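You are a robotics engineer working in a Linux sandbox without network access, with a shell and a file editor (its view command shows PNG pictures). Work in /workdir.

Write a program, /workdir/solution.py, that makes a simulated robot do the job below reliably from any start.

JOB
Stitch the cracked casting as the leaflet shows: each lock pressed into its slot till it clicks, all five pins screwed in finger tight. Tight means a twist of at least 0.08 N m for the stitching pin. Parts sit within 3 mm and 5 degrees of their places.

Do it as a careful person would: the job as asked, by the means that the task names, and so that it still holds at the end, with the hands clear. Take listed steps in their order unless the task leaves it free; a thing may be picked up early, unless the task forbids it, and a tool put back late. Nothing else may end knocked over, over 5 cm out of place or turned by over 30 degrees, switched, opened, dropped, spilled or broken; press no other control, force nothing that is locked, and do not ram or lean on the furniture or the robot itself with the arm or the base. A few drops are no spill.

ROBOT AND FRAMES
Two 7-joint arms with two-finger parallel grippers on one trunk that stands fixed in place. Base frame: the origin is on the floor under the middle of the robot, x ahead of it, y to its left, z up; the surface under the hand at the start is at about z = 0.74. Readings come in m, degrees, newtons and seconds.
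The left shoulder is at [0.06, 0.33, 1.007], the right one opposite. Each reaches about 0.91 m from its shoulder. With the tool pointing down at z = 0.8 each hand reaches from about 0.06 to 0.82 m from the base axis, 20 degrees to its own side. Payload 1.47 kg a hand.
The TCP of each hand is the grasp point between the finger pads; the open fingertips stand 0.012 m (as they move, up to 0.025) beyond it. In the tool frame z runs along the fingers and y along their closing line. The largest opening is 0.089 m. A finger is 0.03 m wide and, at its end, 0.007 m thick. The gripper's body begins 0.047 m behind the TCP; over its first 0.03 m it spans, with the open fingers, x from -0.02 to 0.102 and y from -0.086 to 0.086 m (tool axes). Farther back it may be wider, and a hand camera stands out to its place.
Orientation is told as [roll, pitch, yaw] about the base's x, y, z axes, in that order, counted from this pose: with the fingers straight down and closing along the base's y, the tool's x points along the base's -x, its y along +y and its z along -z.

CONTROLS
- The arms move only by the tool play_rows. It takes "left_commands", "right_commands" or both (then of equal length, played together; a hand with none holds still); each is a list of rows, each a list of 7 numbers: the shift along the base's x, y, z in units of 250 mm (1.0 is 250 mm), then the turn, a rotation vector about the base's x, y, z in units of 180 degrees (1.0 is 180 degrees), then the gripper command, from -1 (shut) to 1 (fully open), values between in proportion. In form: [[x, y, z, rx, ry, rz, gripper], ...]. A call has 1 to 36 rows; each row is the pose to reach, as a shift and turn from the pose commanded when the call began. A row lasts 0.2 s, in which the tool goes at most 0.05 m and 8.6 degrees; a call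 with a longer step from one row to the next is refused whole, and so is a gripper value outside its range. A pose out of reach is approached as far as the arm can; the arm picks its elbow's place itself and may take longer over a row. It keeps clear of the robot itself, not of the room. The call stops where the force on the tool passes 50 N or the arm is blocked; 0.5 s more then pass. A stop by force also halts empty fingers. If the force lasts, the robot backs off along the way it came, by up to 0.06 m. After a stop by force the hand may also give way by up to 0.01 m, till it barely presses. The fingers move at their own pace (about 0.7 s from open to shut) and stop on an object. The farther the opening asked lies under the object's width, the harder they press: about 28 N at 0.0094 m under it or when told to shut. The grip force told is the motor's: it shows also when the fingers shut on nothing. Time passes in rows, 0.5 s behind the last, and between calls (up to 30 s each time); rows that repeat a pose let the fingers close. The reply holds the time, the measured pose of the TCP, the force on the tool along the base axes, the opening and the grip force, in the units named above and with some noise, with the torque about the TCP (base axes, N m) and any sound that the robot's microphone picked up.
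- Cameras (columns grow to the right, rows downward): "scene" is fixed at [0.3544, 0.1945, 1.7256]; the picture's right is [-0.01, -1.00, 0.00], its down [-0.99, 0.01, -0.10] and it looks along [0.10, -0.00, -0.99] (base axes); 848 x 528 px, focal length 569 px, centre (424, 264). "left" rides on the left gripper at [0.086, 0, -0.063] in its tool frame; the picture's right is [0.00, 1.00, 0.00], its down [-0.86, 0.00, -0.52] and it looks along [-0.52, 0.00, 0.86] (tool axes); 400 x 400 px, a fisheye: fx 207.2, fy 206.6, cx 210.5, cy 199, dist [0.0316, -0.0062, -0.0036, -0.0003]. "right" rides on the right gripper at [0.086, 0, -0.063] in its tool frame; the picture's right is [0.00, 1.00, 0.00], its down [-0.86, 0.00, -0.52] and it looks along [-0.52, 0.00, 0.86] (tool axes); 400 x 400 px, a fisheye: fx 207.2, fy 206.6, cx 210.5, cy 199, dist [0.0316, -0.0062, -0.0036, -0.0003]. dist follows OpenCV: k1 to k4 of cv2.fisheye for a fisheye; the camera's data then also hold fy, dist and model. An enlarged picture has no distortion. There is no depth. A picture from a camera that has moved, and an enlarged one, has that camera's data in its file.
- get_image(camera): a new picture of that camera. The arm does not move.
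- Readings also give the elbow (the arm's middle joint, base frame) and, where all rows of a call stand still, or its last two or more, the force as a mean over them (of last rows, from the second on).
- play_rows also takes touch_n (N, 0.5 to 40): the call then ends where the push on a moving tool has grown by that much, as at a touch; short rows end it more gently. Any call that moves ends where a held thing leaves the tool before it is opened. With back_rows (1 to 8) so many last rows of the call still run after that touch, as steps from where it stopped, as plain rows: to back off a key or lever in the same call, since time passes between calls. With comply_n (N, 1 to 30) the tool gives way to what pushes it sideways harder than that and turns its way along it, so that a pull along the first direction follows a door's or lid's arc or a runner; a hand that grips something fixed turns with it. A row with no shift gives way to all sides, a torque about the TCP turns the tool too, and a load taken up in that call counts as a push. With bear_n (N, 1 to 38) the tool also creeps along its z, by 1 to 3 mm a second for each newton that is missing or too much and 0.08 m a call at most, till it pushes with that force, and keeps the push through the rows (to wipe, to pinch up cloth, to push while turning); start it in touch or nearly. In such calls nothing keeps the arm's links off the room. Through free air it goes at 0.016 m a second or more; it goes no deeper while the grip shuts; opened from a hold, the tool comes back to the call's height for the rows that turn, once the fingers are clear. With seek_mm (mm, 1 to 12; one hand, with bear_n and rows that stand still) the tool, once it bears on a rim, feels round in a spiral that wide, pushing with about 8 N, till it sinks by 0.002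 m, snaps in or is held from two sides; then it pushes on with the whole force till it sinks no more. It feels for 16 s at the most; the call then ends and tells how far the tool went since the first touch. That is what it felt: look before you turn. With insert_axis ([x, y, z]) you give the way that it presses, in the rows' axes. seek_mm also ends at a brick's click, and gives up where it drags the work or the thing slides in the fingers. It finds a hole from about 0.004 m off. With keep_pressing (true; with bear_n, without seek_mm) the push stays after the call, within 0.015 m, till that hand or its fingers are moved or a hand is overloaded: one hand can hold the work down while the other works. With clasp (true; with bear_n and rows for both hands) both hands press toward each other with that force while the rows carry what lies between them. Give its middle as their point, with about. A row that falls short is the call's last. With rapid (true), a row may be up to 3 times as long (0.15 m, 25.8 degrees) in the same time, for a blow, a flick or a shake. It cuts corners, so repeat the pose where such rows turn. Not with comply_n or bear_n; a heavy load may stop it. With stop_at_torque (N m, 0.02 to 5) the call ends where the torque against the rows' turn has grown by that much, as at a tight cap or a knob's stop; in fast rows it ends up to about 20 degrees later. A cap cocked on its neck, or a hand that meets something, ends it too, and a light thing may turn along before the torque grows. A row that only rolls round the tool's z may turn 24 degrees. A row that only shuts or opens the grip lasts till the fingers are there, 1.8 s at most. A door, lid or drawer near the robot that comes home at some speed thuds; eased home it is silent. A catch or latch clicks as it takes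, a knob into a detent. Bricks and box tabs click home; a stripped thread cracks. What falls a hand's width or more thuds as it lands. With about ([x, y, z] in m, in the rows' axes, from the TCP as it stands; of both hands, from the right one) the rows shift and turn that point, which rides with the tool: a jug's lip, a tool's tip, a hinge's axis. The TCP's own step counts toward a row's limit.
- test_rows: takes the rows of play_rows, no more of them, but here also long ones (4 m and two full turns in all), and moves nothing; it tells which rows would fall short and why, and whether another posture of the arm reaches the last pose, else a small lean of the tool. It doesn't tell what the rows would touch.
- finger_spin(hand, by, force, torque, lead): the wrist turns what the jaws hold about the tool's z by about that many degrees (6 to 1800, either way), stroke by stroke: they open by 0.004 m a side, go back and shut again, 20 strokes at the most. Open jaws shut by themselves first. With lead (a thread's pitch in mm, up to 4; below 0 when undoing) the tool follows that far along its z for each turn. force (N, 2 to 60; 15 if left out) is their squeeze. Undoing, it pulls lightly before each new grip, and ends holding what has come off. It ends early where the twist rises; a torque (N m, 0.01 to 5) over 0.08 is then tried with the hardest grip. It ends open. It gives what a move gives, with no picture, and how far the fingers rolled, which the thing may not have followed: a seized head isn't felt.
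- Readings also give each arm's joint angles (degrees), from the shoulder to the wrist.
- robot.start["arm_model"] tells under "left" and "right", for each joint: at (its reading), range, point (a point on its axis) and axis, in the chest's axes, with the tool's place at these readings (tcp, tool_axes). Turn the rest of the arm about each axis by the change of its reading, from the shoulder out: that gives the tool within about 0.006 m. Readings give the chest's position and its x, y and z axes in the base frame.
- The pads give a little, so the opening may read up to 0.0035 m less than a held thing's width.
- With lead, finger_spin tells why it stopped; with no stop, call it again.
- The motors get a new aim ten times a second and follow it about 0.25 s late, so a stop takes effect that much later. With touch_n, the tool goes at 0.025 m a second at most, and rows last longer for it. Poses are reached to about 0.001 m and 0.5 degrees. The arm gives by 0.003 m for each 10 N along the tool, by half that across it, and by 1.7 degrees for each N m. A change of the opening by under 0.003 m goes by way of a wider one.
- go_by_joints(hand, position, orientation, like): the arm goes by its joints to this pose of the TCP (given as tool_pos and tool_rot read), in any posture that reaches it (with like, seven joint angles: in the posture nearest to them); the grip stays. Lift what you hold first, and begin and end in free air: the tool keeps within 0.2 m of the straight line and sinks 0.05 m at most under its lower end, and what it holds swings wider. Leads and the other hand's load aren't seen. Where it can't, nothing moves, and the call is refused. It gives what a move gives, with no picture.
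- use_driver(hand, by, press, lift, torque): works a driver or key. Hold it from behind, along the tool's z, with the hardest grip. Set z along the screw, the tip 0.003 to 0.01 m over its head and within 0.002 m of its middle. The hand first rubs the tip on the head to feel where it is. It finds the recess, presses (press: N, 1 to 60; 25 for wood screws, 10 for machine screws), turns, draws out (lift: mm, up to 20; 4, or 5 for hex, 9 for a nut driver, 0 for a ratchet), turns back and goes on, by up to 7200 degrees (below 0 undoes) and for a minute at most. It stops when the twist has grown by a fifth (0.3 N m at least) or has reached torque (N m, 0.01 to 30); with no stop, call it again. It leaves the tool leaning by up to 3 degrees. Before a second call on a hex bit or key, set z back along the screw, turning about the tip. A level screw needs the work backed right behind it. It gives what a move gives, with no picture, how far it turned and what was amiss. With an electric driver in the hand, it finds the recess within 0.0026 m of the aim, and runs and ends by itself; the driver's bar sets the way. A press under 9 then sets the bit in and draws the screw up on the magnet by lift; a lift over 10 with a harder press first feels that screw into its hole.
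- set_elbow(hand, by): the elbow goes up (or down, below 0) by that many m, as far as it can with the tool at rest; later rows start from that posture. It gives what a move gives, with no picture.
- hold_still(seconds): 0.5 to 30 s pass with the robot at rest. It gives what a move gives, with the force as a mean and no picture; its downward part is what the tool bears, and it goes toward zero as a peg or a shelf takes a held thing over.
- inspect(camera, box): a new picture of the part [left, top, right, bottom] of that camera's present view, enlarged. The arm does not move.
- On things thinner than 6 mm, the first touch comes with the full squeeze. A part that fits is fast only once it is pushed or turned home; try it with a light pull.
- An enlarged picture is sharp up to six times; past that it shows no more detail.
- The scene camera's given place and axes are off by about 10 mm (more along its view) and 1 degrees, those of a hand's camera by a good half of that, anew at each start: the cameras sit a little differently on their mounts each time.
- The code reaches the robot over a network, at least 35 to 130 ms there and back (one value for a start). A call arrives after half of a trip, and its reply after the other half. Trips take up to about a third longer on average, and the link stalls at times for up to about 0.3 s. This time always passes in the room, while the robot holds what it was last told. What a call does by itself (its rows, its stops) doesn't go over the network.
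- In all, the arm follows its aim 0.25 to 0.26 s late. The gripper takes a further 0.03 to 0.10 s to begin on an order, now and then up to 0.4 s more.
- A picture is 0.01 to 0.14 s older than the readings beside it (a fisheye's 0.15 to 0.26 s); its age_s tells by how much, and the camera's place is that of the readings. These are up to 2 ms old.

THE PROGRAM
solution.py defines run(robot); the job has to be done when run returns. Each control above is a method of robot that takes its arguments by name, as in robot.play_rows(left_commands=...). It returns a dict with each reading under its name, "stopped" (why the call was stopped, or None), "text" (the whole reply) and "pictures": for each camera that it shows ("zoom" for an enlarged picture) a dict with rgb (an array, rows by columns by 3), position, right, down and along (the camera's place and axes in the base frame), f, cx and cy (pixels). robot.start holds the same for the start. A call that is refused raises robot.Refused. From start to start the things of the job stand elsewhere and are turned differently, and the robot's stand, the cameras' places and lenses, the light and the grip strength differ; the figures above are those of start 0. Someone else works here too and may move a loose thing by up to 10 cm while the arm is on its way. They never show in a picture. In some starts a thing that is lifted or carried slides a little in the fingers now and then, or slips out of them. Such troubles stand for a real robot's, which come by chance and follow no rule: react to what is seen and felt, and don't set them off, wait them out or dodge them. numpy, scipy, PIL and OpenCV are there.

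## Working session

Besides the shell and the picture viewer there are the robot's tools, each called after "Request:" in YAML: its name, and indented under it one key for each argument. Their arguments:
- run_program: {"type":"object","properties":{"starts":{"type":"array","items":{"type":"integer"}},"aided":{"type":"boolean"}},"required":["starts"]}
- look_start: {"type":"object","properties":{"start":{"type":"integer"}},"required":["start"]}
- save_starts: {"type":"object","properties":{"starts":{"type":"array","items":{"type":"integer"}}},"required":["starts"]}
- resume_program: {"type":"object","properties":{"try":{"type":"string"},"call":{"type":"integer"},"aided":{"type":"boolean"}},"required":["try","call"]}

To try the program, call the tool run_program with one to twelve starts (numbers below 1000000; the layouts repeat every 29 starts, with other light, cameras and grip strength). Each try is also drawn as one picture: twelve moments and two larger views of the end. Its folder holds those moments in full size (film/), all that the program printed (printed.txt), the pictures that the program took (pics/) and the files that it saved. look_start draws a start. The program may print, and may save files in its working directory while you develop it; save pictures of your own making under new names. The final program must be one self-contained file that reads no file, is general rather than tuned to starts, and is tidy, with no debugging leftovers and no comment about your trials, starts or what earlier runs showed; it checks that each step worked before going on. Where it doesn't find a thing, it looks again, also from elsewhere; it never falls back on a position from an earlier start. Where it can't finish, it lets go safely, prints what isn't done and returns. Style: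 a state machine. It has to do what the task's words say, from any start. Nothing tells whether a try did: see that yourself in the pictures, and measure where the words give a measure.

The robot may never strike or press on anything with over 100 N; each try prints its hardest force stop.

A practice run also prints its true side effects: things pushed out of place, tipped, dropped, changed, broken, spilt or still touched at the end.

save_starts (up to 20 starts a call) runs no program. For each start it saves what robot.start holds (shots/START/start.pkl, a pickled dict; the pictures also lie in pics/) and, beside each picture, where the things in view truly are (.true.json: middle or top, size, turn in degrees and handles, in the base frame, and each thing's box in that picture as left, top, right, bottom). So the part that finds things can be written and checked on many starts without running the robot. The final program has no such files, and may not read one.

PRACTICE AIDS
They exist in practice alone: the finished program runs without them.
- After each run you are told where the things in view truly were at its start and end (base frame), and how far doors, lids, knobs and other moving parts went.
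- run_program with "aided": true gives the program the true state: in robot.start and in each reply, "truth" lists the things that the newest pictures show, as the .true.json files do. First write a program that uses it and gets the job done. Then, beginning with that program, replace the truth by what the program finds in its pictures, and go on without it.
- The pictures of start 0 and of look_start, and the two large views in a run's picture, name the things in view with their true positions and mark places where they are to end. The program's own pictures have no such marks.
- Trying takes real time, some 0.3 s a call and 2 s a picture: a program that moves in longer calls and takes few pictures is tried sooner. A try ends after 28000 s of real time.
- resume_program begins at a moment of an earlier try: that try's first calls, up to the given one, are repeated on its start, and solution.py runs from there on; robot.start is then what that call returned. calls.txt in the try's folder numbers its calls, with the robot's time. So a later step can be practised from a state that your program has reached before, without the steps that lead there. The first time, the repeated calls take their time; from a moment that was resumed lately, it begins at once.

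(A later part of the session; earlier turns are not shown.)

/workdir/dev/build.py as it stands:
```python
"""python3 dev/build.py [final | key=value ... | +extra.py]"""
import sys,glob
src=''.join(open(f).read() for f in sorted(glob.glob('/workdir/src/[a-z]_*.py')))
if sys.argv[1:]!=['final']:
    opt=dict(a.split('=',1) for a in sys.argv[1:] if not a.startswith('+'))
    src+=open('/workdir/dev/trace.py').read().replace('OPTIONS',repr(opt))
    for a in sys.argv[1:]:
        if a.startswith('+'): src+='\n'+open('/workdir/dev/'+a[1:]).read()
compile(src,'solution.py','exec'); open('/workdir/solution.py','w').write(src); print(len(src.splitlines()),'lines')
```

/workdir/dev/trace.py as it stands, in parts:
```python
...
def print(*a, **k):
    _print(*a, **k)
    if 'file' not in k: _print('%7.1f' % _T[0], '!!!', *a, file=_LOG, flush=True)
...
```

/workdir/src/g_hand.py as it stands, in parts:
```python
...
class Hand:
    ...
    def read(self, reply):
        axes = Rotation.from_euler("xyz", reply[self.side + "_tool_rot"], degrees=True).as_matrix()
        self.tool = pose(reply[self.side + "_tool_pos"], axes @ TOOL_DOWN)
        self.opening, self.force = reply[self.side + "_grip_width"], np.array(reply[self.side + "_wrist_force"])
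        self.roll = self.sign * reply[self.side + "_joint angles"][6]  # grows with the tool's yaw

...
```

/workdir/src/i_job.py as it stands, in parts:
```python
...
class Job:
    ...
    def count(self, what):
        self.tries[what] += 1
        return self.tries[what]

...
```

View /workdir/runs/019_start47/film.png

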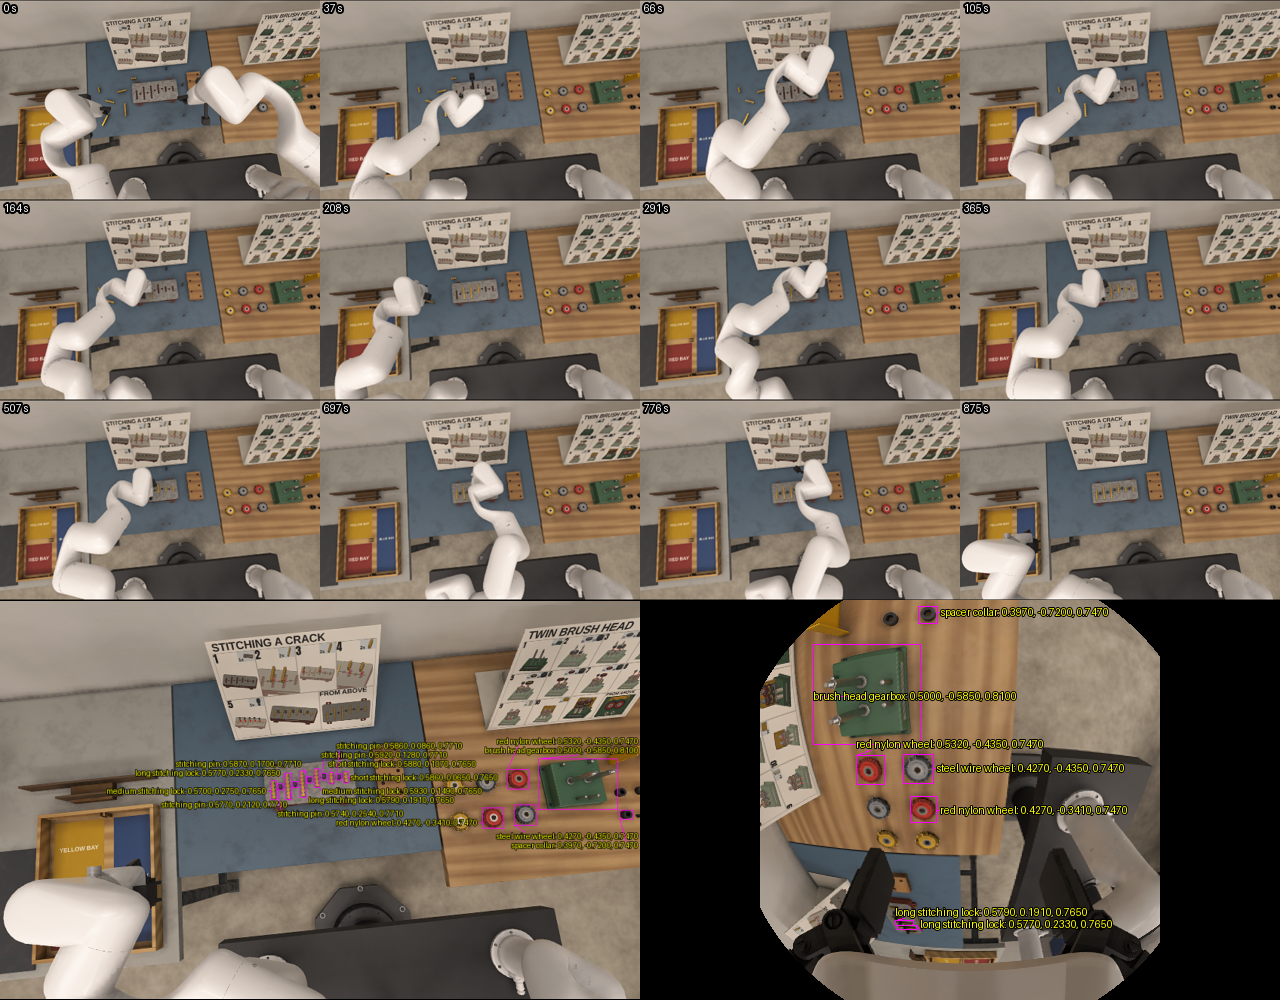

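```bash
cd /workdir; cat > dev/tally.py <<'E'
import sys,glob,re
for f in sorted(glob.glob('/workdir/runs/%s/log.txt'%sys.argv[1])):
    s=open(f).read(); print(f.split('/')[-2],'snaps',len(re.findall(r"heard: [^'\"]*snap",s)),'tight',s.count('rose to the torque'),'thuds',s.count('thud'),'crack',s.count('crack'),'tb',s.count('Traceback'),'searches',s.count('== SEARCH'),'set',s.count('== SET_DOWN'),'t',s.split('\n')[-2][:8])
E
python3 dev/tally.py '019*'; grep -m3 "finge" runs/019_start47/log.txt | cut -c1-520; grep -E "==|locate|map|look .* None" runs/019_start54/log.txt | cut -c1-130 | uniq | head -60
```

```text
019_start30 snaps 6 tight 5 thuds 0 crack 0 tb 0 searches 1 set 0 t   926.4 
019_start32 snaps 6 tight 5 thuds 0 crack 0 tb 0 searches 14 set 11 t  1649.5 
019_start34 snaps 6 tight 5 thuds 0 crack 0 tb 0 searches 1 set 0 t   939.9 
019_start44 snaps 6 tight 5 thuds 0 crack 0 tb 0 searches 5 set 2 t  1070.2 
019_start45 snaps 6 tight 5 thuds 0 crack 0 tb 0 searches 1 set 0 t   868.5 
019_start47 snaps 6 tight 5 thuds 0 crack 0 tb 0 searches 1 set 0 t   874.7 
019_start48 snaps 6 tight 5 thuds 0 crack 0 tb 0 searches 1 set 0 t   871.2 
019_start51 snaps 6 tight 5 thuds 0 crack 0 tb 0 searches 5 set 2 t  1054.9 
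019_start52 snaps 1 tight 0 thuds 0 crack 0 tb 0 searches 4 set 0 t   456.2 
019_start53 snaps 6 tight 5 thuds 0 crack 0 tb 0 searches 2 set 0 t   856.1 
019_start54 snaps 6 tight 5 thuds 0 crack 0 tb 0 searches 3 set 0 t  1081.5 
019_start56 snaps 6 tight 5 thuds 1 crack 0 tb 0 searches 2 set 0 t   958.0 
  418.0    262 l finge  {'by': 360, 'lead': 1.5, 'torque': 0.15} [0.575, 0.2537, 0.8015] [0.1, 0.1, 161.4] w 0.0201 F [0.2, -0.4, -0.5] Mz -0.03 j7 17/-10 ['fingers rolled: 1.0', 'strokes: 2', 'stopped: the twist at the wrist rose to the torque asked for']
  531.0    315 l finge  {'by': 360, 'lead': 1.5, 'torque': 0.15} [0.5776, 0.2118, 0.8039] [-0.3, 0.3, 163.5] w 0.0201 F [-0.2, 0.3, 0.3] Mz -0.02 j7 23/-4 ['fingers rolled: 2.0', 'strokes: 2', 'stopped: the twist at the wrist rose to the torque asked for']
  638.7    366 l finge  {'by': 360, 'lead': 1.5, 'torque': 0.15} [0.5864, 0.1701, 0.8036] [0.0, 0.1, 158.9] w 0.02 F [-0.4, -0.4, 0.7] Mz 0.02 j7 22/-4 ['fingers rolled: 2.0', 'strokes: 2', 'stopped: the twist at the wrist rose to the torque asked for']
    0.0 == MAKE_ROOM left call 0 done 0
    8.0 == FIND_CASTING left call 2 done 0
   18.0    look 1 call 7 None
   25.5    look 2 call 12 None
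   25.5    map casting (0.5865 0.1714 0.7660|0.0 0.0 1.0) leaflet False rack (0.5986 -0.0604 0.7490|0.0 0.0 178.0) mat ('(0.5496 0
   25.5 == CALIBRATE left call 12 done 0
   52.7 == SEARCH left call 37 done 0
   60.2    look 9 call 42 None
   60.2    locate ('medium lock (0.4443 0.3144 0.7478|0.0 0.0 32.4) like 0.87 sup 0.44', '') 0.1s
   60.2    locate ('pin (0.7061 -0.0264 0.7709|0.0 0.0 10.2) like 0.93 sup 0.96', '') 0.1s
   60.2    locate ('pin (0.7061 -0.0264 0.7709|0.0 0.0 10.2) like 0.93 sup 0.96', '') 0.0s
   60.2    locate ('pin (0.4271 0.0057 0.7710|0.0 0.0 47.7) like 0.90 sup 0.92', '') 0.1s
   60.2    locate ('pin (0.4271 0.0057 0.7710|0.0 0.0 47.7) like 0.90 sup 0.92', '') 0.0s
   60.2    locate ('pin (0.5924 0.0142 0.7710|0.0 0.0 29.7) like 0.75 sup 0.89', '') 0.1s
   60.2    locate ('pin (0.5924 0.0142 0.7710|0.0 0.0 29.8) like 0.76 sup 0.90', '') 0.1s
   60.2    locate ('pin (0.4341 0.1311 0.7710|0.0 0.0 5.0) like 0.92 sup 0.99', '') 0.1s
   60.2    locate (None, '') 0.0s
   75.1    look 19 call 55 None
   75.1    locate ('short lock (0.7091 0.1777 0.7480|0.0 0.0 102.6) like 0.81 sup 0.57', '') 0.0s
   75.1    locate ('medium lock (0.4437 0.3147 0.7480|0.0 0.0 32.6) like 0.90 sup 0.68', '') 0.1s
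   75.1    locate ('long lock (0.5230 0.3487 0.7478|0.0 0.0 129.2) like 0.85 sup 0.62', '') 0.1s
   75.1    locate (None, '') 0.0s
   88.2    look 25 call 65 None
   88.2    locate ('medium lock (0.6445 0.3722 0.7479|0.0 0.0 123.8) like 0.80 sup 0.79', '') 0.1s
   88.2    locate ('short lock (0.4377 0.4829 0.7480|0.0 0.0 126.0) like 0.84 sup 0.65', '') 0.0s
   88.2    locate ('long lock (0.6397 0.5170 0.7480|0.0 0.0 48.2) like 0.85 sup 0.54', '') 0.1s
   88.2    locate (None, '') 0.0s
   88.2    locate (None, '') 0.2s
   88.2    locate (None, '') 0.3s
  101.0    look 31 call 75 None
  101.0    locate (None, '') 0.0s
  101.0    locate_seated ('pin (0.5870 0.1699 0.7811|0.0 0.0 -2.4) like -0.47 sup 0.07', '') 0.3s
  101.0    locate (None, '') 0.0s
  101.0    locate_seated ('pin (0.5870 0.1699 0.7805|0.0 0.0 44.2) like -0.47 sup 0.07', '') 0.3s
  101.0    locate (None, '') 0.0s
  101.0    locate_seated ('pin (0.5781 0.2118 0.7861|0.0 0.0 -9.6) like -0.47 sup 0.11', '') 0.3s
  101.0    locate (None, '') 0.0s
  101.0    locate_seated ('pin (0.5781 0.2119 0.7860|0.0 0.0 45.8) like -0.47 sup 0.11', '') 0.3s
  101.0    locate (None, '') 0.0s
  101.0    locate ('pin (0.9204 0.3624 0.7598|54.2 -25.1 -27.5) like 0.42 sup 0.23', '') 0.2s
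  101.0    locate ('pin (0.9343 0.3375 0.7462|90.0 0.0 -2.0) like 0.63 sup 0.32', '') 0.3s
  101.0    locate (None, '') 0.0s
  115.3    look 43 call 90 None
  115.3    locate (None, '') 0.0s
  115.3    locate (None, '') 0.3s
  115.3    locate ('pin (0.3334 0.3554 0.7462|90.0 -30.0 -141.0) like 0.49 sup 0.31', '') 0.4s
  115.3    locate ('pin (0.3335 0.3544 0.7462|90.0 -30.0 -139.1) like 0.54 sup 0.25', '') 0.4s
  115.3    locate (None, '') 0.2s
  115.3    locate (None, '') 0.0s
  135.6    look 56 call 106 None
  135.6    locate (None, '') 0.0s
  135.6    locate (None, '') 0.3s
  135.6    locate ('pin (0.3377 0.4396 0.7462|90.0 -30.0 -160.8) like 0.96 sup 0.24', '') 0.4s
  135.6    locate ('pin (0.3489 0.4163 0.7710|0.0 0.0 22.9) like 0.99 sup 0.18', '') 0.4s
  149.8    look 63 call 116 None
  149.8    locate (None, '') 0.0s
  149.8    locate_seated ('pin (0.5919 0.1279 0.7926|0.0 0.0 -2.1) like -0.45 sup 0.15', '') 0.2s
  149.8    locate (None, '') 0.0s
  149.8    locate_seated ('pin (0.5780 0.2119 0.7896|0.0 0.0 20.1) like -0.48 sup 0.10', '') 0.3s
  149.8    locate (None, '') 0.0s
```

```bash
cd /workdir; python3 dev/build.py; df -h /workdir | tail -1
```

```text
2133 lines
/dev/vda        252G  4.1G   78G   5% /
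```

Request:
run_program:
  starts: [81,58,60,62,64,65,66,67,68,69,70,71]
  aided: false

```text
start 81: the program ran to its end; ended at 874 s after 483 calls; force stops 0; side effects: none; picture: runs/020_start81/film.png
truly, at the start (base frame, m): medium stitching lock middle [0.422, 0.409, 0.748], turned 82.0 degrees; long stitching lock middle [0.522, 0.528, 0.748], turned 143.0 degrees; long stitching lock middle [0.394, 0.551, 0.748], turned -138.0 degrees; medium stitching lock middle [0.567, 0.418, 0.748], turned -147.0 degrees; short stitching lock middle [0.629, 0.281, 0.748], turned -3.0 degrees; short stitching lock middle [0.421, 0.357, 0.748], turned 160.0 degrees; stitching pin middle [0.722, -0.06, 0.759], turned -93.0 degrees; stitching pin middle [0.369, 0.17, 0.759], turned -39.0 degrees; stitching pin middle [0.599, 0.066, 0.759], turned -88.0 degrees; stitching pin middle [0.422, 0.056, 0.759], turned -129.0 degrees; stitching pin middle [0.525, -0.09, 0.759], turned 54.0 degrees; brass wire wheel middle [0.377, -0.197, 0.747], turned -56.0 degrees; pin rack middle [0.542, -0.015, 0.749], turned -90.0 degrees; brass wire wheel middle [0.482, -0.197, 0.747], turned -39.0 degrees; red nylon wheel middle [0.377, -0.291, 0.747], turned -22.0 degrees; steel wire wheel middle [0.482, -0.291, 0.747], turned -90.0 degrees
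truly, at the end (base frame, m): medium stitching lock middle [0.521, 0.325, 0.765], turned 90.0 degrees; long stitching lock middle [0.528, 0.283, 0.765], turned 90.0 degrees; long stitching lock middle [0.53, 0.241, 0.765], turned 90.0 degrees; medium stitching lock middle [0.543, 0.199, 0.765], turned -90.0 degrees; short stitching lock middle [0.538, 0.157, 0.765], turned -90.0 degrees; short stitching lock middle [0.536, 0.115, 0.765], turned 91.0 degrees; stitching pin middle [0.536, 0.136, 0.771], turned -70.0 degrees; stitching pin middle [0.528, 0.262, 0.771], turned 73.0 degrees; stitching pin middle [0.525, 0.304, 0.771], turned -28.0 degrees; stitching pin middle [0.537, 0.22, 0.771], turned -51.0 degrees; stitching pin middle [0.542, 0.178, 0.771], turned -170.0 degrees; brush head gearbox middle [0.45, -0.535, 0.81], turned -90.0 degrees; steel wire wheel middle [0.377, -0.385, 0.747], turned -73.0 degrees; spacer collar middle [0.347, -0.67, 0.747], turned -90.0 degrees; spacer collar middle [0.412, -0.67, 0.747], turned -21.0 degrees; red nylon wheel middle [0.482, -0.385, 0.747], turned -5.0 degrees
All six locks are pressed in and all five pins are tight.

start 58: the program ran to its end; ended at 1060 s after 595 calls; force stops 0; side effects: none; picture: runs/020_start58/film.png
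truly, at the start (base frame, m): medium stitching lock middle [0.514, 0.322, 0.748], turned -88.0 degrees; long stitching lock middle [0.621, 0.454, 0.748], turned 42.0 degrees; long stitching lock middle [0.415, 0.403, 0.748], turned 177.0 degrees; medium stitching lock middle [0.442, 0.308, 0.748], turned 174.0 degrees; short stitching lock middle [0.461, 0.22, 0.748], turned 82.0 degrees; short stitching lock middle [0.512, 0.424, 0.748], turned -175.0 degrees; stitching pin middle [0.626, -0.007, 0.759], turned -161.0 degrees; stitching pin middle [0.44, -0.104, 0.759], turned 104.0 degrees; stitching pin middle [0.481, 0.036, 0.759], turned -62.0 degrees; stitching pin middle [0.677, 0.17, 0.759], turned 10.0 degrees; stitching pin middle [0.411, 0.111, 0.759], turned 9.0 degrees; pin rack middle [0.592, -0.065, 0.749], turned -90.0 degrees; brass wire wheel middle [0.427, -0.247, 0.747], turned -56.0 degrees; brass wire wheel middle [0.532, -0.247, 0.747], turned -39.0 degrees; cracked casting middle [0.582, 0.17, 0.753], turned -90.0 degrees; wooden caddy middle [0.367, 0.775, 0.762], turned -90.0 degrees
truly, at the end (base frame, m): medium stitching lock middle [0.571, 0.275, 0.765], turned -90.0 degrees; long stitching lock middle [0.58, 0.191, 0.765], turned -90.0 degrees; long stitching lock middle [0.578, 0.233, 0.765], turned 90.0 degrees; medium stitching lock middle [0.593, 0.149, 0.765], turned -90.0 degrees; short stitching lock middle [0.588, 0.107, 0.765], turned 90.0 degrees; short stitching lock middle [0.586, 0.065, 0.765], turned 90.0 degrees; stitching pin middle [0.575, 0.254, 0.771], turned -90.0 degrees; stitching pin middle [0.586, 0.086, 0.771], turned -171.0 degrees; stitching pin middle [0.592, 0.128, 0.771], turned 10.0 degrees;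 stitching pin middle [0.587, 0.17, 0.771], turned 8.0 degrees; stitching pin middle [0.578, 0.212, 0.771], turned 82.0 degrees; steel wire wheel middle [0.427, -0.435, 0.747], turned -73.0 degrees; brush head gearbox middle [0.5, -0.585, 0.81], turned -90.0 degrees; red nylon wheel middle [0.427, -0.341, 0.747], turned -22.0 degrees; red nylon wheel middle [0.532, -0.435, 0.747], turned -5.0 degrees; spacer collar middle [0.397, -0.72, 0.747], turned -90.0 degrees
PICK: the medium lock has slipped out
CARRY: the medium lock has slipped out
VERIFY: pin 2 is not fast yet, 4.9 mm over its place
All six locks are pressed in and all five pins are tight.

start 60: the program ran to its end; ended at 1060 s after 598 calls; force stops 0; side effects: none; picture: runs/020_start60/film.png
truly, at the start (base frame, m): medium stitching lock middle [0.791, 0.47, 0.748], turned -121.0 degrees; long stitching lock middle [0.513, 0.447, 0.748], turned -172.0 degrees; long stitching lock middle [0.662, 0.55, 0.748], turned -33.0 degrees; medium stitching lock middle [0.469, 0.206, 0.748], turned -155.0 degrees; short stitching lock middle [0.626, 0.388, 0.748], turned 49.0 degrees; short stitching lock middle [0.668, 0.468, 0.748], turned -31.0 degrees; stitching pin middle [0.393, 0.185, 0.759], turned 39.0 degrees; stitching pin middle [0.783, -0.105, 0.759], turned 138.0 degrees; stitching pin middle [0.68, 0.254, 0.759], turned -14.0 degrees; stitching pin middle [0.425, 0.284, 0.759], turned 36.0 degrees; stitching pin middle [0.518, -0.033, 0.759], turned 49.0 degrees; pin rack middle [0.513, 0.014, 0.749], turned -102.0 degrees; brass wire wheel middle [0.532, -0.197, 0.747], turned -39.0 degrees; cracked casting middle [0.582, 0.22, 0.753], turned -90.0 degrees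; brass wire wheel middle [0.427, -0.197, 0.747], turned -56.0 degrees; steel wire wheel middle [0.532, -0.291, 0.747], turned -90.0 degrees
truly, at the end (base frame, m): medium stitching lock middle [0.593, 0.199, 0.765], turned -90.0 degrees; long stitching lock middle [0.578, 0.283, 0.765], turned 90.0 degrees; long stitching lock middle [0.58, 0.241, 0.765], turned -90.0 degrees; medium stitching lock middle [0.571, 0.325, 0.765], turned -90.0 degrees; short stitching lock middle [0.588, 0.157, 0.765], turned 90.0 degrees; short stitching lock middle [0.586, 0.115, 0.765], turned -90.0 degrees; stitching pin middle [0.578, 0.262, 0.771], turned 133.0 degrees; stitching pin middle [0.592, 0.178, 0.771], turned 149.0 degrees; stitching pin middle [0.587, 0.22, 0.771], turned -30.0 degrees; stitching pin middle [0.575, 0.304, 0.771], turned 90.0 degrees; stitching pin middle [0.586, 0.136, 0.771], turned -173.0 degrees; brush head gearbox middle [0.5, -0.535, 0.81], turned -90.0 degrees; steel wire wheel middle [0.427, -0.385, 0.747], turned -73.0 degrees; spacer collar middle [0.397, -0.67, 0.747], turned -90.0 degrees; spacer collar middle [0.462, -0.67, 0.747], turned -21.0 degrees; red nylon wheel middle [0.427, -0.291, 0.747], turned -22.0 degrees
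EXAMINE: the pin is not where it was
All six locks are pressed in and all five pins are tight.

start 62: the program ran to its end; ended at 858 s after 498 calls; force stops 0; side effects: none; picture: runs/020_start62/film.png
truly, at the start (base frame, m): medium stitching lock middle [0.717, 0.4, 0.748], turned 133.0 degrees; long stitching lock middle [0.619, 0.305, 0.748], turned -97.0 degrees; long stitching lock middle [0.483, 0.423, 0.748], turned -167.0 degrees; medium stitching lock middle [0.584, 0.362, 0.748], turned -80.0 degrees; short stitching lock middle [0.373, 0.128, 0.748], turned 124.0 degrees; short stitching lock middle [0.51, 0.298, 0.748], turned -38.0 degrees; stitching pin middle [0.379, -0.156, 0.759], turned 93.0 degrees; stitching pin middle [0.364, 0.22, 0.759], turned 163.0 degrees; stitching pin middle [0.638, 0.165, 0.759], turned 91.0 degrees; stitching pin middle [0.653, 0.004, 0.759], turned 135.0 degrees; stitching pin middle [0.598, -0.043, 0.759], turned -170.0 degrees; pin rack middle [0.542, -0.115, 0.749], turned -90.0 degrees; cracked casting middle [0.532, 0.12, 0.753], turned -90.0 degrees; brass wire wheel middle [0.482, -0.297, 0.747], turned -39.0 degrees; leaflet middle [0.782, 0.137, 0.873], turned -90.0 degrees; brass wire wheel middle [0.377, -0.297, 0.747], turned -56.0 degrees
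truly, at the end (base frame, m): medium stitching lock middle [0.543, 0.099, 0.765], turned 90.0 degrees; long stitching lock middle [0.528, 0.183, 0.765], turned -90.0 degrees; long stitching lock middle [0.53, 0.141, 0.765], turned 90.0 degrees; medium stitching lock middle [0.521, 0.225, 0.765], turned -90.0 degrees; short stitching lock middle [0.536, 0.015, 0.765], turned 90.0 degrees; short stitching lock middle [0.538, 0.057, 0.765], turned -90.0 degrees; stitching pin middle [0.542, 0.078, 0.771], turned 170.0 degrees; stitching pin middle [0.525, 0.204, 0.771], turned -169.0 degrees; stitching pin middle [0.536, 0.036, 0.771], turned -70.0 degrees; stitching pin middle [0.537, 0.12, 0.771], turned -110.0 degrees; steel wire wheel middle [0.377, -0.485, 0.747], turned -73.0 degrees; red nylon wheel middle [0.377, -0.391, 0.747], turned -22.0 degrees; red nylon wheel middle [0.482, -0.485, 0.747], turned -5.0 degrees; brush head gearbox middle [0.45, -0.635, 0.81], turned -90.0 degrees; steel wire wheel middle [0.482, -0.391, 0.747], turned -90.0 degrees; brass wire wheel middle [0.377, -0.297, 0.747], turned -56.0 degrees
PICK: the fingers shut to 0 mm, not on the long lock
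All six locks are pressed in and all five pins are tight.

start 64: the program ran to its end; ended at 960 s after 549 calls; force stops 0; side effects: none; picture: runs/020_start64/film.png
truly, at the start (base frame, m): medium stitching lock middle [0.668, 0.465, 0.748], turned 54.0 degrees; long stitching lock middle [0.556, 0.355, 0.748], turned 34.0 degrees; long stitching lock middle [0.427, 0.061, 0.748], turned 158.0 degrees; medium stitching lock middle [0.539, 0.438, 0.748], turned 155.0 degrees; short stitching lock middle [0.447, 0.161, 0.748], turned -128.0 degrees; short stitching lock middle [0.672, 0.305, 0.748], turned -178.0 degrees; stitching pin middle [0.542, -0.205, 0.759], turned -76.0 degrees; stitching pin middle [0.609, -0.206, 0.759], turned 45.0 degrees; stitching pin middle [0.771, -0.173, 0.759], turned 156.0 degrees; stitching pin middle [0.704, -0.062, 0.759], turned 79.0 degrees; stitching pin middle [0.393, -0.094, 0.759], turned 92.0 degrees; brush head gearbox middle [0.5, -0.635, 0.81], turned -90.0 degrees; steel wire wheel middle [0.427, -0.485, 0.747], turned -73.0 degrees; red nylon wheel middle [0.532, -0.485, 0.747], turned -5.0 degrees; red nylon wheel middle [0.427, -0.391, 0.747], turned -22.0 degrees; spacer collar middle [0.397, -0.77, 0.747], turned -90.0 degrees
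truly, at the end (base frame, m): medium stitching lock middle [0.571, 0.225, 0.765], turned 90.0 degrees; long stitching lock middle [0.58, 0.141, 0.765], turned -90.0 degrees; long stitching lock middle [0.578, 0.183, 0.765], turned 90.0 degrees; medium stitching lock middle [0.593, 0.099, 0.765], turned 90.0 degrees; short stitching lock middle [0.588, 0.057, 0.765], turned -90.0 degrees; short stitching lock middle [0.586, 0.015, 0.765], turned 90.0 degrees; stitching pin middle [0.578, 0.162, 0.771], turned -51.0 degrees; stitching pin middle [0.592, 0.078, 0.771], turned 71.0 degrees; stitching pin middle [0.586, 0.036, 0.771], turned 169.0 degrees; stitching pin middle [0.587, 0.12, 0.771], turned 91.0 degrees; stitching pin middle [0.575, 0.204, 0.771], turned 130.0 degrees; steel wire wheel middle [0.427, -0.485, 0.747], turned -73.0 degrees; red nylon wheel middle [0.427, -0.391, 0.747], turned -22.0 degrees; brush head gearbox middle [0.5, -0.635, 0.81], turned -90.0 degrees; red nylon wheel middle [0.532, -0.485, 0.747], turned -5.0 degrees; wooden caddy middle [0.367, 0.725, 0.762], turned -90.0 degrees
All six locks are pressed in and all five pins are tight.

start 65: the program ran to its end; ended at 851 s after 485 calls; force stops 0; side effects: none; picture: runs/020_start65/film.png
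truly, at the start (base frame, m): medium stitching lock middle [0.58, 0.436, 0.748], turned 53.0 degrees; long stitching lock middle [0.499, 0.424, 0.748], turned 162.0 degrees; long stitching lock middle [0.396, 0.4, 0.748], turned 78.0 degrees; medium stitching lock middle [0.415, 0.263, 0.748], turned 50.0 degrees; short stitching lock middle [0.509, 0.35, 0.748], turned 105.0 degrees; short stitching lock middle [0.44, 0.482, 0.748], turned -104.0 degrees; stitching pin middle [0.424, -0.137, 0.759], turned 176.0 degrees; stitching pin middle [0.414, -0.061, 0.759], turned -38.0 degrees; stitching pin middle [0.714, -0.081, 0.759], turned 111.0 degrees; stitching pin middle [0.514, -0.157, 0.759], turned -74.0 degrees; stitching pin middle [0.662, -0.134, 0.759], turned -161.0 degrees; pin rack middle [0.542, -0.065, 0.749], turned -90.0 degrees; brass wire wheel middle [0.482, -0.247, 0.747], turned -39.0 degrees; brass wire wheel middle [0.377, -0.247, 0.747], turned -56.0 degrees; cracked casting middle [0.532, 0.17, 0.753], turned -90.0 degrees; leaflet middle [0.752, 0.244, 0.873], turned -87.0 degrees
truly, at the end (base frame, m): medium stitching lock middle [0.542, 0.149, 0.765], turned 90.0 degrees; long stitching lock middle [0.529, 0.191, 0.765], turned 90.0 degrees; long stitching lock middle [0.527, 0.233, 0.765], turned 90.0 degrees; medium stitching lock middle [0.52, 0.275, 0.765], turned 90.0 degrees; short stitching lock middle [0.537, 0.107, 0.765], turned 90.0 degrees; short stitching lock middle [0.535, 0.065, 0.765], turned -90.0 degrees; stitching pin middle [0.527, 0.212, 0.771], turned -110.0 degrees; stitching pin middle [0.536, 0.17, 0.771], turned 10.0 degrees; stitching pin middle [0.535, 0.086, 0.771], turned 110.0 degrees; stitching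 pin middle [0.524, 0.254, 0.771], turned -28.0 degrees; stitching pin middle [0.541, 0.128, 0.771], turned -148.0 degrees; steel wire wheel middle [0.377, -0.435, 0.747], turned -73.0 degrees; brush head gearbox middle [0.45, -0.585, 0.81], turned -90.0 degrees; red nylon wheel middle [0.482, -0.435, 0.747], turned -5.0 degrees; red nylon wheel middle [0.377, -0.341, 0.747], turned -22.0 degrees; spacer collar middle [0.347, -0.72, 0.747], turned -90.0 degrees
All six locks are pressed in and all five pins are tight.

start 66: the program ran to its end; ended at 893 s after 532 calls; force stops 0; side effects: none; picture: runs/020_start66/film.png
truly, at the start (base frame, m): medium stitching lock middle [0.457, 0.139, 0.748], turned 51.0 degrees; long stitching lock middle [0.416, 0.416, 0.748], turned -15.0 degrees; long stitching lock middle [0.638, 0.495, 0.748], turned 96.0 degrees; medium stitching lock middle [0.463, 0.251, 0.748], turned 47.0 degrees; short stitching lock middle [0.568, 0.335, 0.748], turned -74.0 degrees; short stitching lock middle [0.624, 0.367, 0.748], turned -168.0 degrees; stitching pin middle [0.636, 0.01, 0.759], turned -49.0 degrees; stitching pin middle [0.632, -0.148, 0.759], turned 153.0 degrees; stitching pin middle [0.391, 0.145, 0.759], turned 158.0 degrees; stitching pin middle [0.683, 0.09, 0.759], turned 79.0 degrees; stitching pin middle [0.382, -0.002, 0.759], turned -3.0 degrees; pin rack middle [0.592, -0.065, 0.749], turned -90.0 degrees; cracked casting middle [0.582, 0.17, 0.753], turned -90.0 degrees; brass wire wheel middle [0.427, -0.247, 0.747], turned -56.0 degrees; brass wire wheel middle [0.532, -0.247, 0.747], turned -39.0 degrees; red nylon wheel middle [0.427, -0.341, 0.747], turned -22.0 degrees
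truly, at the end (base frame, m): medium stitching lock middle [0.571, 0.275, 0.765], turned 90.0 degrees; long stitching lock middle [0.58, 0.191, 0.765], turned -90.0 degrees; long stitching lock middle [0.578, 0.233, 0.765], turned 90.0 degrees; medium stitching lock middle [0.593, 0.149, 0.765], turned 90.0 degrees; short stitching lock middle [0.588, 0.107, 0.765], turned -90.0 degrees; short stitching lock middle [0.586, 0.065, 0.765], turned 90.0 degrees; stitching pin middle [0.578, 0.212, 0.771], turned 26.0 degrees; stitching pin middle [0.586, 0.086, 0.771], turned 172.0 degrees; stitching pin middle [0.575, 0.254, 0.771], turned -152.0 degrees; stitching pin middle [0.587, 0.17, 0.771], turned 130.0 degrees; stitching pin middle [0.592, 0.128, 0.771], turned 72.0 degrees; steel wire wheel middle [0.427, -0.435, 0.747], turned -73.0 degrees; brush head gearbox middle [0.5, -0.585, 0.81], turned -90.0 degrees; red nylon wheel middle [0.427, -0.341, 0.747], turned -22.0 degrees; red nylon wheel middle [0.532, -0.435, 0.747], turned -5.0 degrees; spacer collar middle [0.397, -0.72, 0.747], turned -90.0 degrees
All six locks are pressed in and all five pins are tight.

start 67: the program ran to its end; ended at 1040 s after 567 calls; force stops 0; side effects: none; picture: runs/020_start67/film.png
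truly, at the start (base frame, m): medium stitching lock middle [0.497, 0.227, 0.748], turned 150.0 degrees; long stitching lock middle [0.789, 0.406, 0.748], turned 173.0 degrees; long stitching lock middle [0.642, 0.402, 0.748], turned 94.0 degrees; medium stitching lock middle [0.859, 0.378, 0.748], turned -97.0 degrees; short stitching lock middle [0.726, 0.371, 0.748], turned 146.0 degrees; short stitching lock middle [0.591, 0.482, 0.748], turned -102.0 degrees; stitching pin middle [0.562, 0.071, 0.759], turned 120.0 degrees; stitching pin middle [0.806, 0.094, 0.759], turned 153.0 degrees; stitching pin middle [0.583, 0.133, 0.759], turned -141.0 degrees; stitching pin middle [0.6, -0.098, 0.76], turned -57.0 degrees; stitching pin middle [0.529, 0.114, 0.759], turned 165.0 degrees; cracked casting middle [0.682, 0.12, 0.753], turned -90.0 degrees; pin rack middle [0.691, -0.12, 0.749], turned -92.0 degrees; brass wire wheel middle [0.527, -0.297, 0.747], turned -56.0 degrees; brass wire wheel middle [0.632, -0.297, 0.747], turned -39.0 degrees
truly, at the end (base frame, m): medium stitching lock middle [0.693, 0.099, 0.765], turned 90.0 degrees; long stitching lock middle [0.68, 0.141, 0.765], turned 89.0 degrees; long stitching lock middle [0.678, 0.183, 0.765], turned 90.0 degrees; medium stitching lock middle [0.671, 0.225, 0.765], turned -90.0 degrees; short stitching lock middle [0.686, 0.015, 0.765], turned 90.0 degrees; short stitching lock middle [0.688, 0.057, 0.765], turned -90.0 degrees; stitching pin middle [0.678, 0.162, 0.771], turned -173.0 degrees; stitching pin middle [0.686, 0.036, 0.771], turned 150.0 degrees; stitching pin middle [0.675, 0.204, 0.771], turned -108.0 degrees; stitching pin middle [0.687, 0.12, 0.771], turned 6.0 degrees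; stitching pin middle [0.692, 0.078, 0.771], turned -171.0 degrees; steel wire wheel middle [0.527, -0.485, 0.747], turned -73.0 degrees; red nylon wheel middle [0.527, -0.391, 0.747], turned -22.0 degrees; wooden caddy middle [0.467, 0.725, 0.762], turned -90.0 degrees; brass wire wheel middle [0.527, -0.297, 0.747], turned -56.0 degrees; brush head gearbox middle [0.6, -0.635, 0.81], turned -90.0 degrees
PICK: the fingers shut to 0 mm, not on the medium lock
CARRY: the short lock has slipped out
All six locks are pressed in and all five pins are tight.

start 68: the program ran to its end; ended at 961 s after 509 calls; force stops 0; side effects: none; picture: runs/020_start68/film.png
truly, at the start (base frame, m): medium stitching lock middle [0.425, 0.115, 0.748], turned -66.0 degrees; long stitching lock middle [0.456, 0.356, 0.748], turned 179.0 degrees; long stitching lock middle [0.704, 0.444, 0.748], turned -84.0 degrees; medium stitching lock middle [0.734, 0.359, 0.748], turned -147.0 degrees; short stitching lock middle [0.567, 0.335, 0.748], turned -161.0 degrees; short stitching lock middle [0.527, 0.351, 0.748], turned -172.0 degrees; stitching pin middle [0.687, 0.104, 0.759], turned -117.0 degrees; stitching pin middle [0.482, -0.013, 0.759], turned -37.0 degrees; stitching pin middle [0.413, 0.013, 0.759], turned -165.0 degrees; stitching pin middle [0.649, -0.046, 0.759], turned 129.0 degrees; stitching pin middle [0.748, -0.187, 0.759], turned 36.0 degrees; pin rack middle [0.592, -0.115, 0.749], turned -90.0 degrees; brass wire wheel middle [0.427, -0.297, 0.747], turned -56.0 degrees; brass wire wheel middle [0.532, -0.297, 0.747], turned -39.0 degrees; cracked casting middle [0.582, 0.12, 0.753], turned -90.0 degrees; red nylon wheel middle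 [0.427, -0.391, 0.747], turned -22.0 degrees
truly, at the end (base frame, m): medium stitching lock middle [0.593, 0.099, 0.765], turned -89.0 degrees; long stitching lock middle [0.58, 0.141, 0.765], turned 90.0 degrees; long stitching lock middle [0.578, 0.183, 0.765], turned -90.0 degrees; medium stitching lock middle [0.571, 0.225, 0.765], turned 91.0 degrees; short stitching lock middle [0.588, 0.057, 0.765], turned -90.0 degrees; short stitching lock middle [0.586, 0.015, 0.765], turned 90.0 degrees; stitching pin middle [0.578, 0.162, 0.771], turned 8.0 degrees; stitching pin middle [0.587, 0.12, 0.771], turned 73.0 degrees; stitching pin middle [0.575, 0.204, 0.771], turned -108.0 degrees; stitching pin middle [0.592, 0.078, 0.771], turned -173.0 degrees; stitching pin middle [0.586, 0.036, 0.771], turned -109.0 degrees; steel wire wheel middle [0.427, -0.485, 0.747], turned -73.0 degrees; red nylon wheel middle [0.427, -0.391, 0.747], turned -22.0 degrees; brush head gearbox middle [0.5, -0.635, 0.81], turned -90.0 degrees; red nylon wheel middle [0.532, -0.485, 0.747], turned -5.0 degrees; wooden caddy middle [0.367, 0.725, 0.762], turned -90.0 degrees
All six locks are pressed in and all five pins are tight.

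start 69: the program ran to its end; ended at 924 s after 504 calls; force stops 0; side effects: none; picture: runs/020_start69/film.png
truly, at the start (base frame, m): medium stitching lock middle [0.736, 0.349, 0.748], turned 26.0 degrees; long stitching lock middle [0.84, 0.475, 0.748], turned 87.0 degrees; long stitching lock middle [0.653, 0.42, 0.748], turned -89.0 degrees; medium stitching lock middle [0.506, 0.296, 0.748], turned -151.0 degrees; short stitching lock middle [0.62, 0.345, 0.748], turned -142.0 degrees; short stitching lock middle [0.471, 0.429, 0.748], turned 6.0 degrees; stitching pin middle [0.654, -0.042, 0.759], turned 73.0 degrees; stitching pin middle [0.482, -0.098, 0.759], turned 15.0 degrees; stitching pin middle [0.45, -0.086, 0.759], turned 172.0 degrees; stitching pin middle [0.749, 0.214, 0.759], turned -50.0 degrees; stitching pin middle [0.508, -0.163, 0.759], turned 64.0 degrees; pin rack middle [0.642, -0.115, 0.749], turned -90.0 degrees; cracked casting middle [0.632, 0.12, 0.753], turned -90.0 degrees; brass wire wheel middle [0.477, -0.297, 0.747], turned -56.0 degrees; brass wire wheel middle [0.582, -0.297, 0.747], turned -39.0 degrees; red nylon wheel middle [0.477, -0.391, 0.747], turned -22.0 degrees
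truly, at the end (base frame, m): medium stitching lock middle [0.621, 0.225, 0.765], turned -90.0 degrees; long stitching lock middle [0.63, 0.141, 0.765], turned 90.0 degrees; long stitching lock middle [0.628, 0.183, 0.765], turned -90.0 degrees; medium stitching lock middle [0.643, 0.099, 0.765], turned 90.0 degrees; short stitching lock middle [0.638, 0.057, 0.765], turned -90.0 degrees; short stitching lock middle [0.636, 0.015, 0.765], turned -90.0 degrees; stitching pin middle [0.628, 0.162, 0.771], turned 130.0 degrees; stitching pin middle [0.625, 0.204, 0.771], turned 68.0 degrees; stitching pin middle [0.642, 0.078, 0.771], turned -108.0 degrees; stitching pin middle [0.636, 0.036, 0.771], turned -69.0 degrees; stitching pin middle [0.637, 0.12, 0.771], turned 128.0 degrees; steel wire wheel middle [0.477, -0.485, 0.747], turned -73.0 degrees; red nylon wheel middle [0.477, -0.391, 0.747], turned -22.0 degrees; wooden caddy middle [0.417, 0.725, 0.762], turned -90.0 degrees; brush head gearbox middle [0.55, -0.635, 0.81], turned -90.0 degrees; brass wire wheel middle [0.477, -0.297, 0.747], turned -56.0 degrees
PICK: the fingers shut to 0 mm, not on the long lock
All six locks are pressed in and all five pins are tight.

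start 70: the program ran to its end; ended at 959 s after 568 calls; force stops 0; side effects: none; picture: runs/020_start70/film.png
truly, at the start (base frame, m): medium stitching lock middle [0.457, 0.294, 0.748], turned -31.0 degrees; long stitching lock middle [0.443, 0.427, 0.748], turned -179.0 degrees; long stitching lock middle [0.359, 0.225, 0.748], turned 163.0 degrees; medium stitching lock middle [0.505, 0.418, 0.748], turned 28.0 degrees; short stitching lock middle [0.694, 0.382, 0.748], turned 70.0 degrees; short stitching lock middle [0.343, 0.311, 0.748], turned 130.0 degrees; stitching pin middle [0.542, -0.042, 0.759], turned -156.0 degrees; stitching pin middle [0.407, -0.048, 0.759], turned -177.0 degrees; stitching pin middle [0.662, -0.196, 0.759], turned 49.0 degrees; stitching pin middle [0.647, 0.122, 0.759], turned -45.0 degrees; stitching pin middle [0.383, -0.113, 0.759], turned 105.0 degrees; pin rack middle [0.542, -0.115, 0.749], turned -90.0 degrees; cracked casting middle [0.532, 0.12, 0.753], turned -90.0 degrees; brass wire wheel middle [0.482, -0.297, 0.747], turned -39.0 degrees; leaflet middle [0.786, 0.12, 0.873], turned -90.0 degrees; brass wire wheel middle [0.377, -0.297, 0.747], turned -56.0 degrees
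truly, at the end (base frame, m): medium stitching lock middle [0.543, 0.099, 0.765], turned -91.0 degrees; long stitching lock middle [0.528, 0.183, 0.765], turned 90.0 degrees; long stitching lock middle [0.53, 0.141, 0.765], turned 90.0 degrees; medium stitching lock middle [0.521, 0.225, 0.765], turned -90.0 degrees; short stitching lock middle [0.538, 0.057, 0.765], turned -90.0 degrees; short stitching lock middle [0.536, 0.015, 0.765], turned 90.0 degrees; stitching pin middle [0.525, 0.204, 0.771], turned -111.0 degrees; stitching pin middle [0.528, 0.162, 0.771], turned -111.0 degrees; stitching pin middle [0.536, 0.036, 0.771], turned 50.0 degrees; stitching pin middle [0.542, 0.078, 0.771], turned -50.0 degrees; stitching pin middle [0.537, 0.12, 0.771], turned -172.0 degrees; steel wire wheel middle [0.377, -0.485, 0.747], turned -73.0 degrees; red nylon wheel middle [0.377, -0.391, 0.747], turned -22.0 degrees; red nylon wheel middle [0.482, -0.485, 0.747], turned -5.0 degrees; brush head gearbox middle [0.45, -0.635, 0.81], turned -90.0 degrees; steel wire wheel middle [0.482, -0.391, 0.747], turned -90.0 degrees
EXAMINE: the long lock is not where it was
CARRY: the short lock has slipped out
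All six locks are pressed in and all five pins are tight.

start 71: the program ran to its end; ended at 885 s after 480 calls; force stops 0; side effects: none; picture: runs/020_start71/film.png
truly, at the start (base frame, m): medium stitching lock middle [0.379, 0.294, 0.748], turned -80.0 degrees; long stitching lock middle [0.49, 0.343, 0.748], turned -70.0 degrees; long stitching lock middle [0.526, 0.477, 0.748], turned 49.0 degrees; medium stitching lock middle [0.351, 0.146, 0.748], turned -86.0 degrees; short stitching lock middle [0.619, 0.354, 0.748], turned -48.0 degrees; short stitching lock middle [0.637, 0.051, 0.748], turned -173.0 degrees; stitching pin middle [0.398, 0.075, 0.759], turned 104.0 degrees; stitching pin middle [0.376, -0.126, 0.759], turned 9.0 degrees; stitching pin middle [0.409, 0.143, 0.759], turned 146.0 degrees; stitching pin middle [0.412, 0.192, 0.759], turned 94.0 degrees; stitching pin middle [0.349, -0.071, 0.759], turned -164.0 degrees; pin rack middle [0.542, -0.065, 0.749], turned -90.0 degrees; cracked casting middle [0.532, 0.17, 0.753], turned -90.0 degrees; brass wire wheel middle [0.482, -0.247, 0.747], turned -39.0 degrees; brass wire wheel middle [0.377, -0.247, 0.747], turned -56.0 degrees; leaflet middle [0.773, 0.214, 0.873], turned -90.0 degrees
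truly, at the end (base frame, m): medium stitching lock middle [0.543, 0.149, 0.765], turned -90.0 degrees; long stitching lock middle [0.528, 0.233, 0.765], turned -90.0 degrees; long stitching lock middle [0.53, 0.191, 0.765], turned -90.0 degrees; medium stitching lock middle [0.521, 0.275, 0.765], turned -90.0 degrees; short stitching lock middle [0.536, 0.065, 0.765], turned -90.0 degrees; short stitching lock middle [0.538, 0.107, 0.765], turned 90.0 degrees; stitching pin middle [0.542, 0.128, 0.771], turned -168.0 degrees; stitching pin middle [0.536, 0.086, 0.771], turned 50.0 degrees; stitching pin middle [0.525, 0.254, 0.771], turned -153.0 degrees; stitching pin middle [0.528, 0.212, 0.771], turned -171.0 degrees; stitching pin middle [0.537, 0.17, 0.771], turned -109.0 degrees; steel wire wheel middle [0.377, -0.435, 0.747], turned -73.0 degrees; brush head gearbox middle [0.45, -0.585, 0.81], turned -90.0 degrees; red nylon wheel middle [0.482, -0.435, 0.747], turned -5.0 degrees; red nylon wheel middle [0.377, -0.341, 0.747], turned -22.0 degrees; steel wire wheel middle [0.482, -0.341, 0.747], turned -90.0 degrees
PICK: the fingers shut to 0 mm, not on the long lock
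All six locks are pressed in and all five pins are tight.
```

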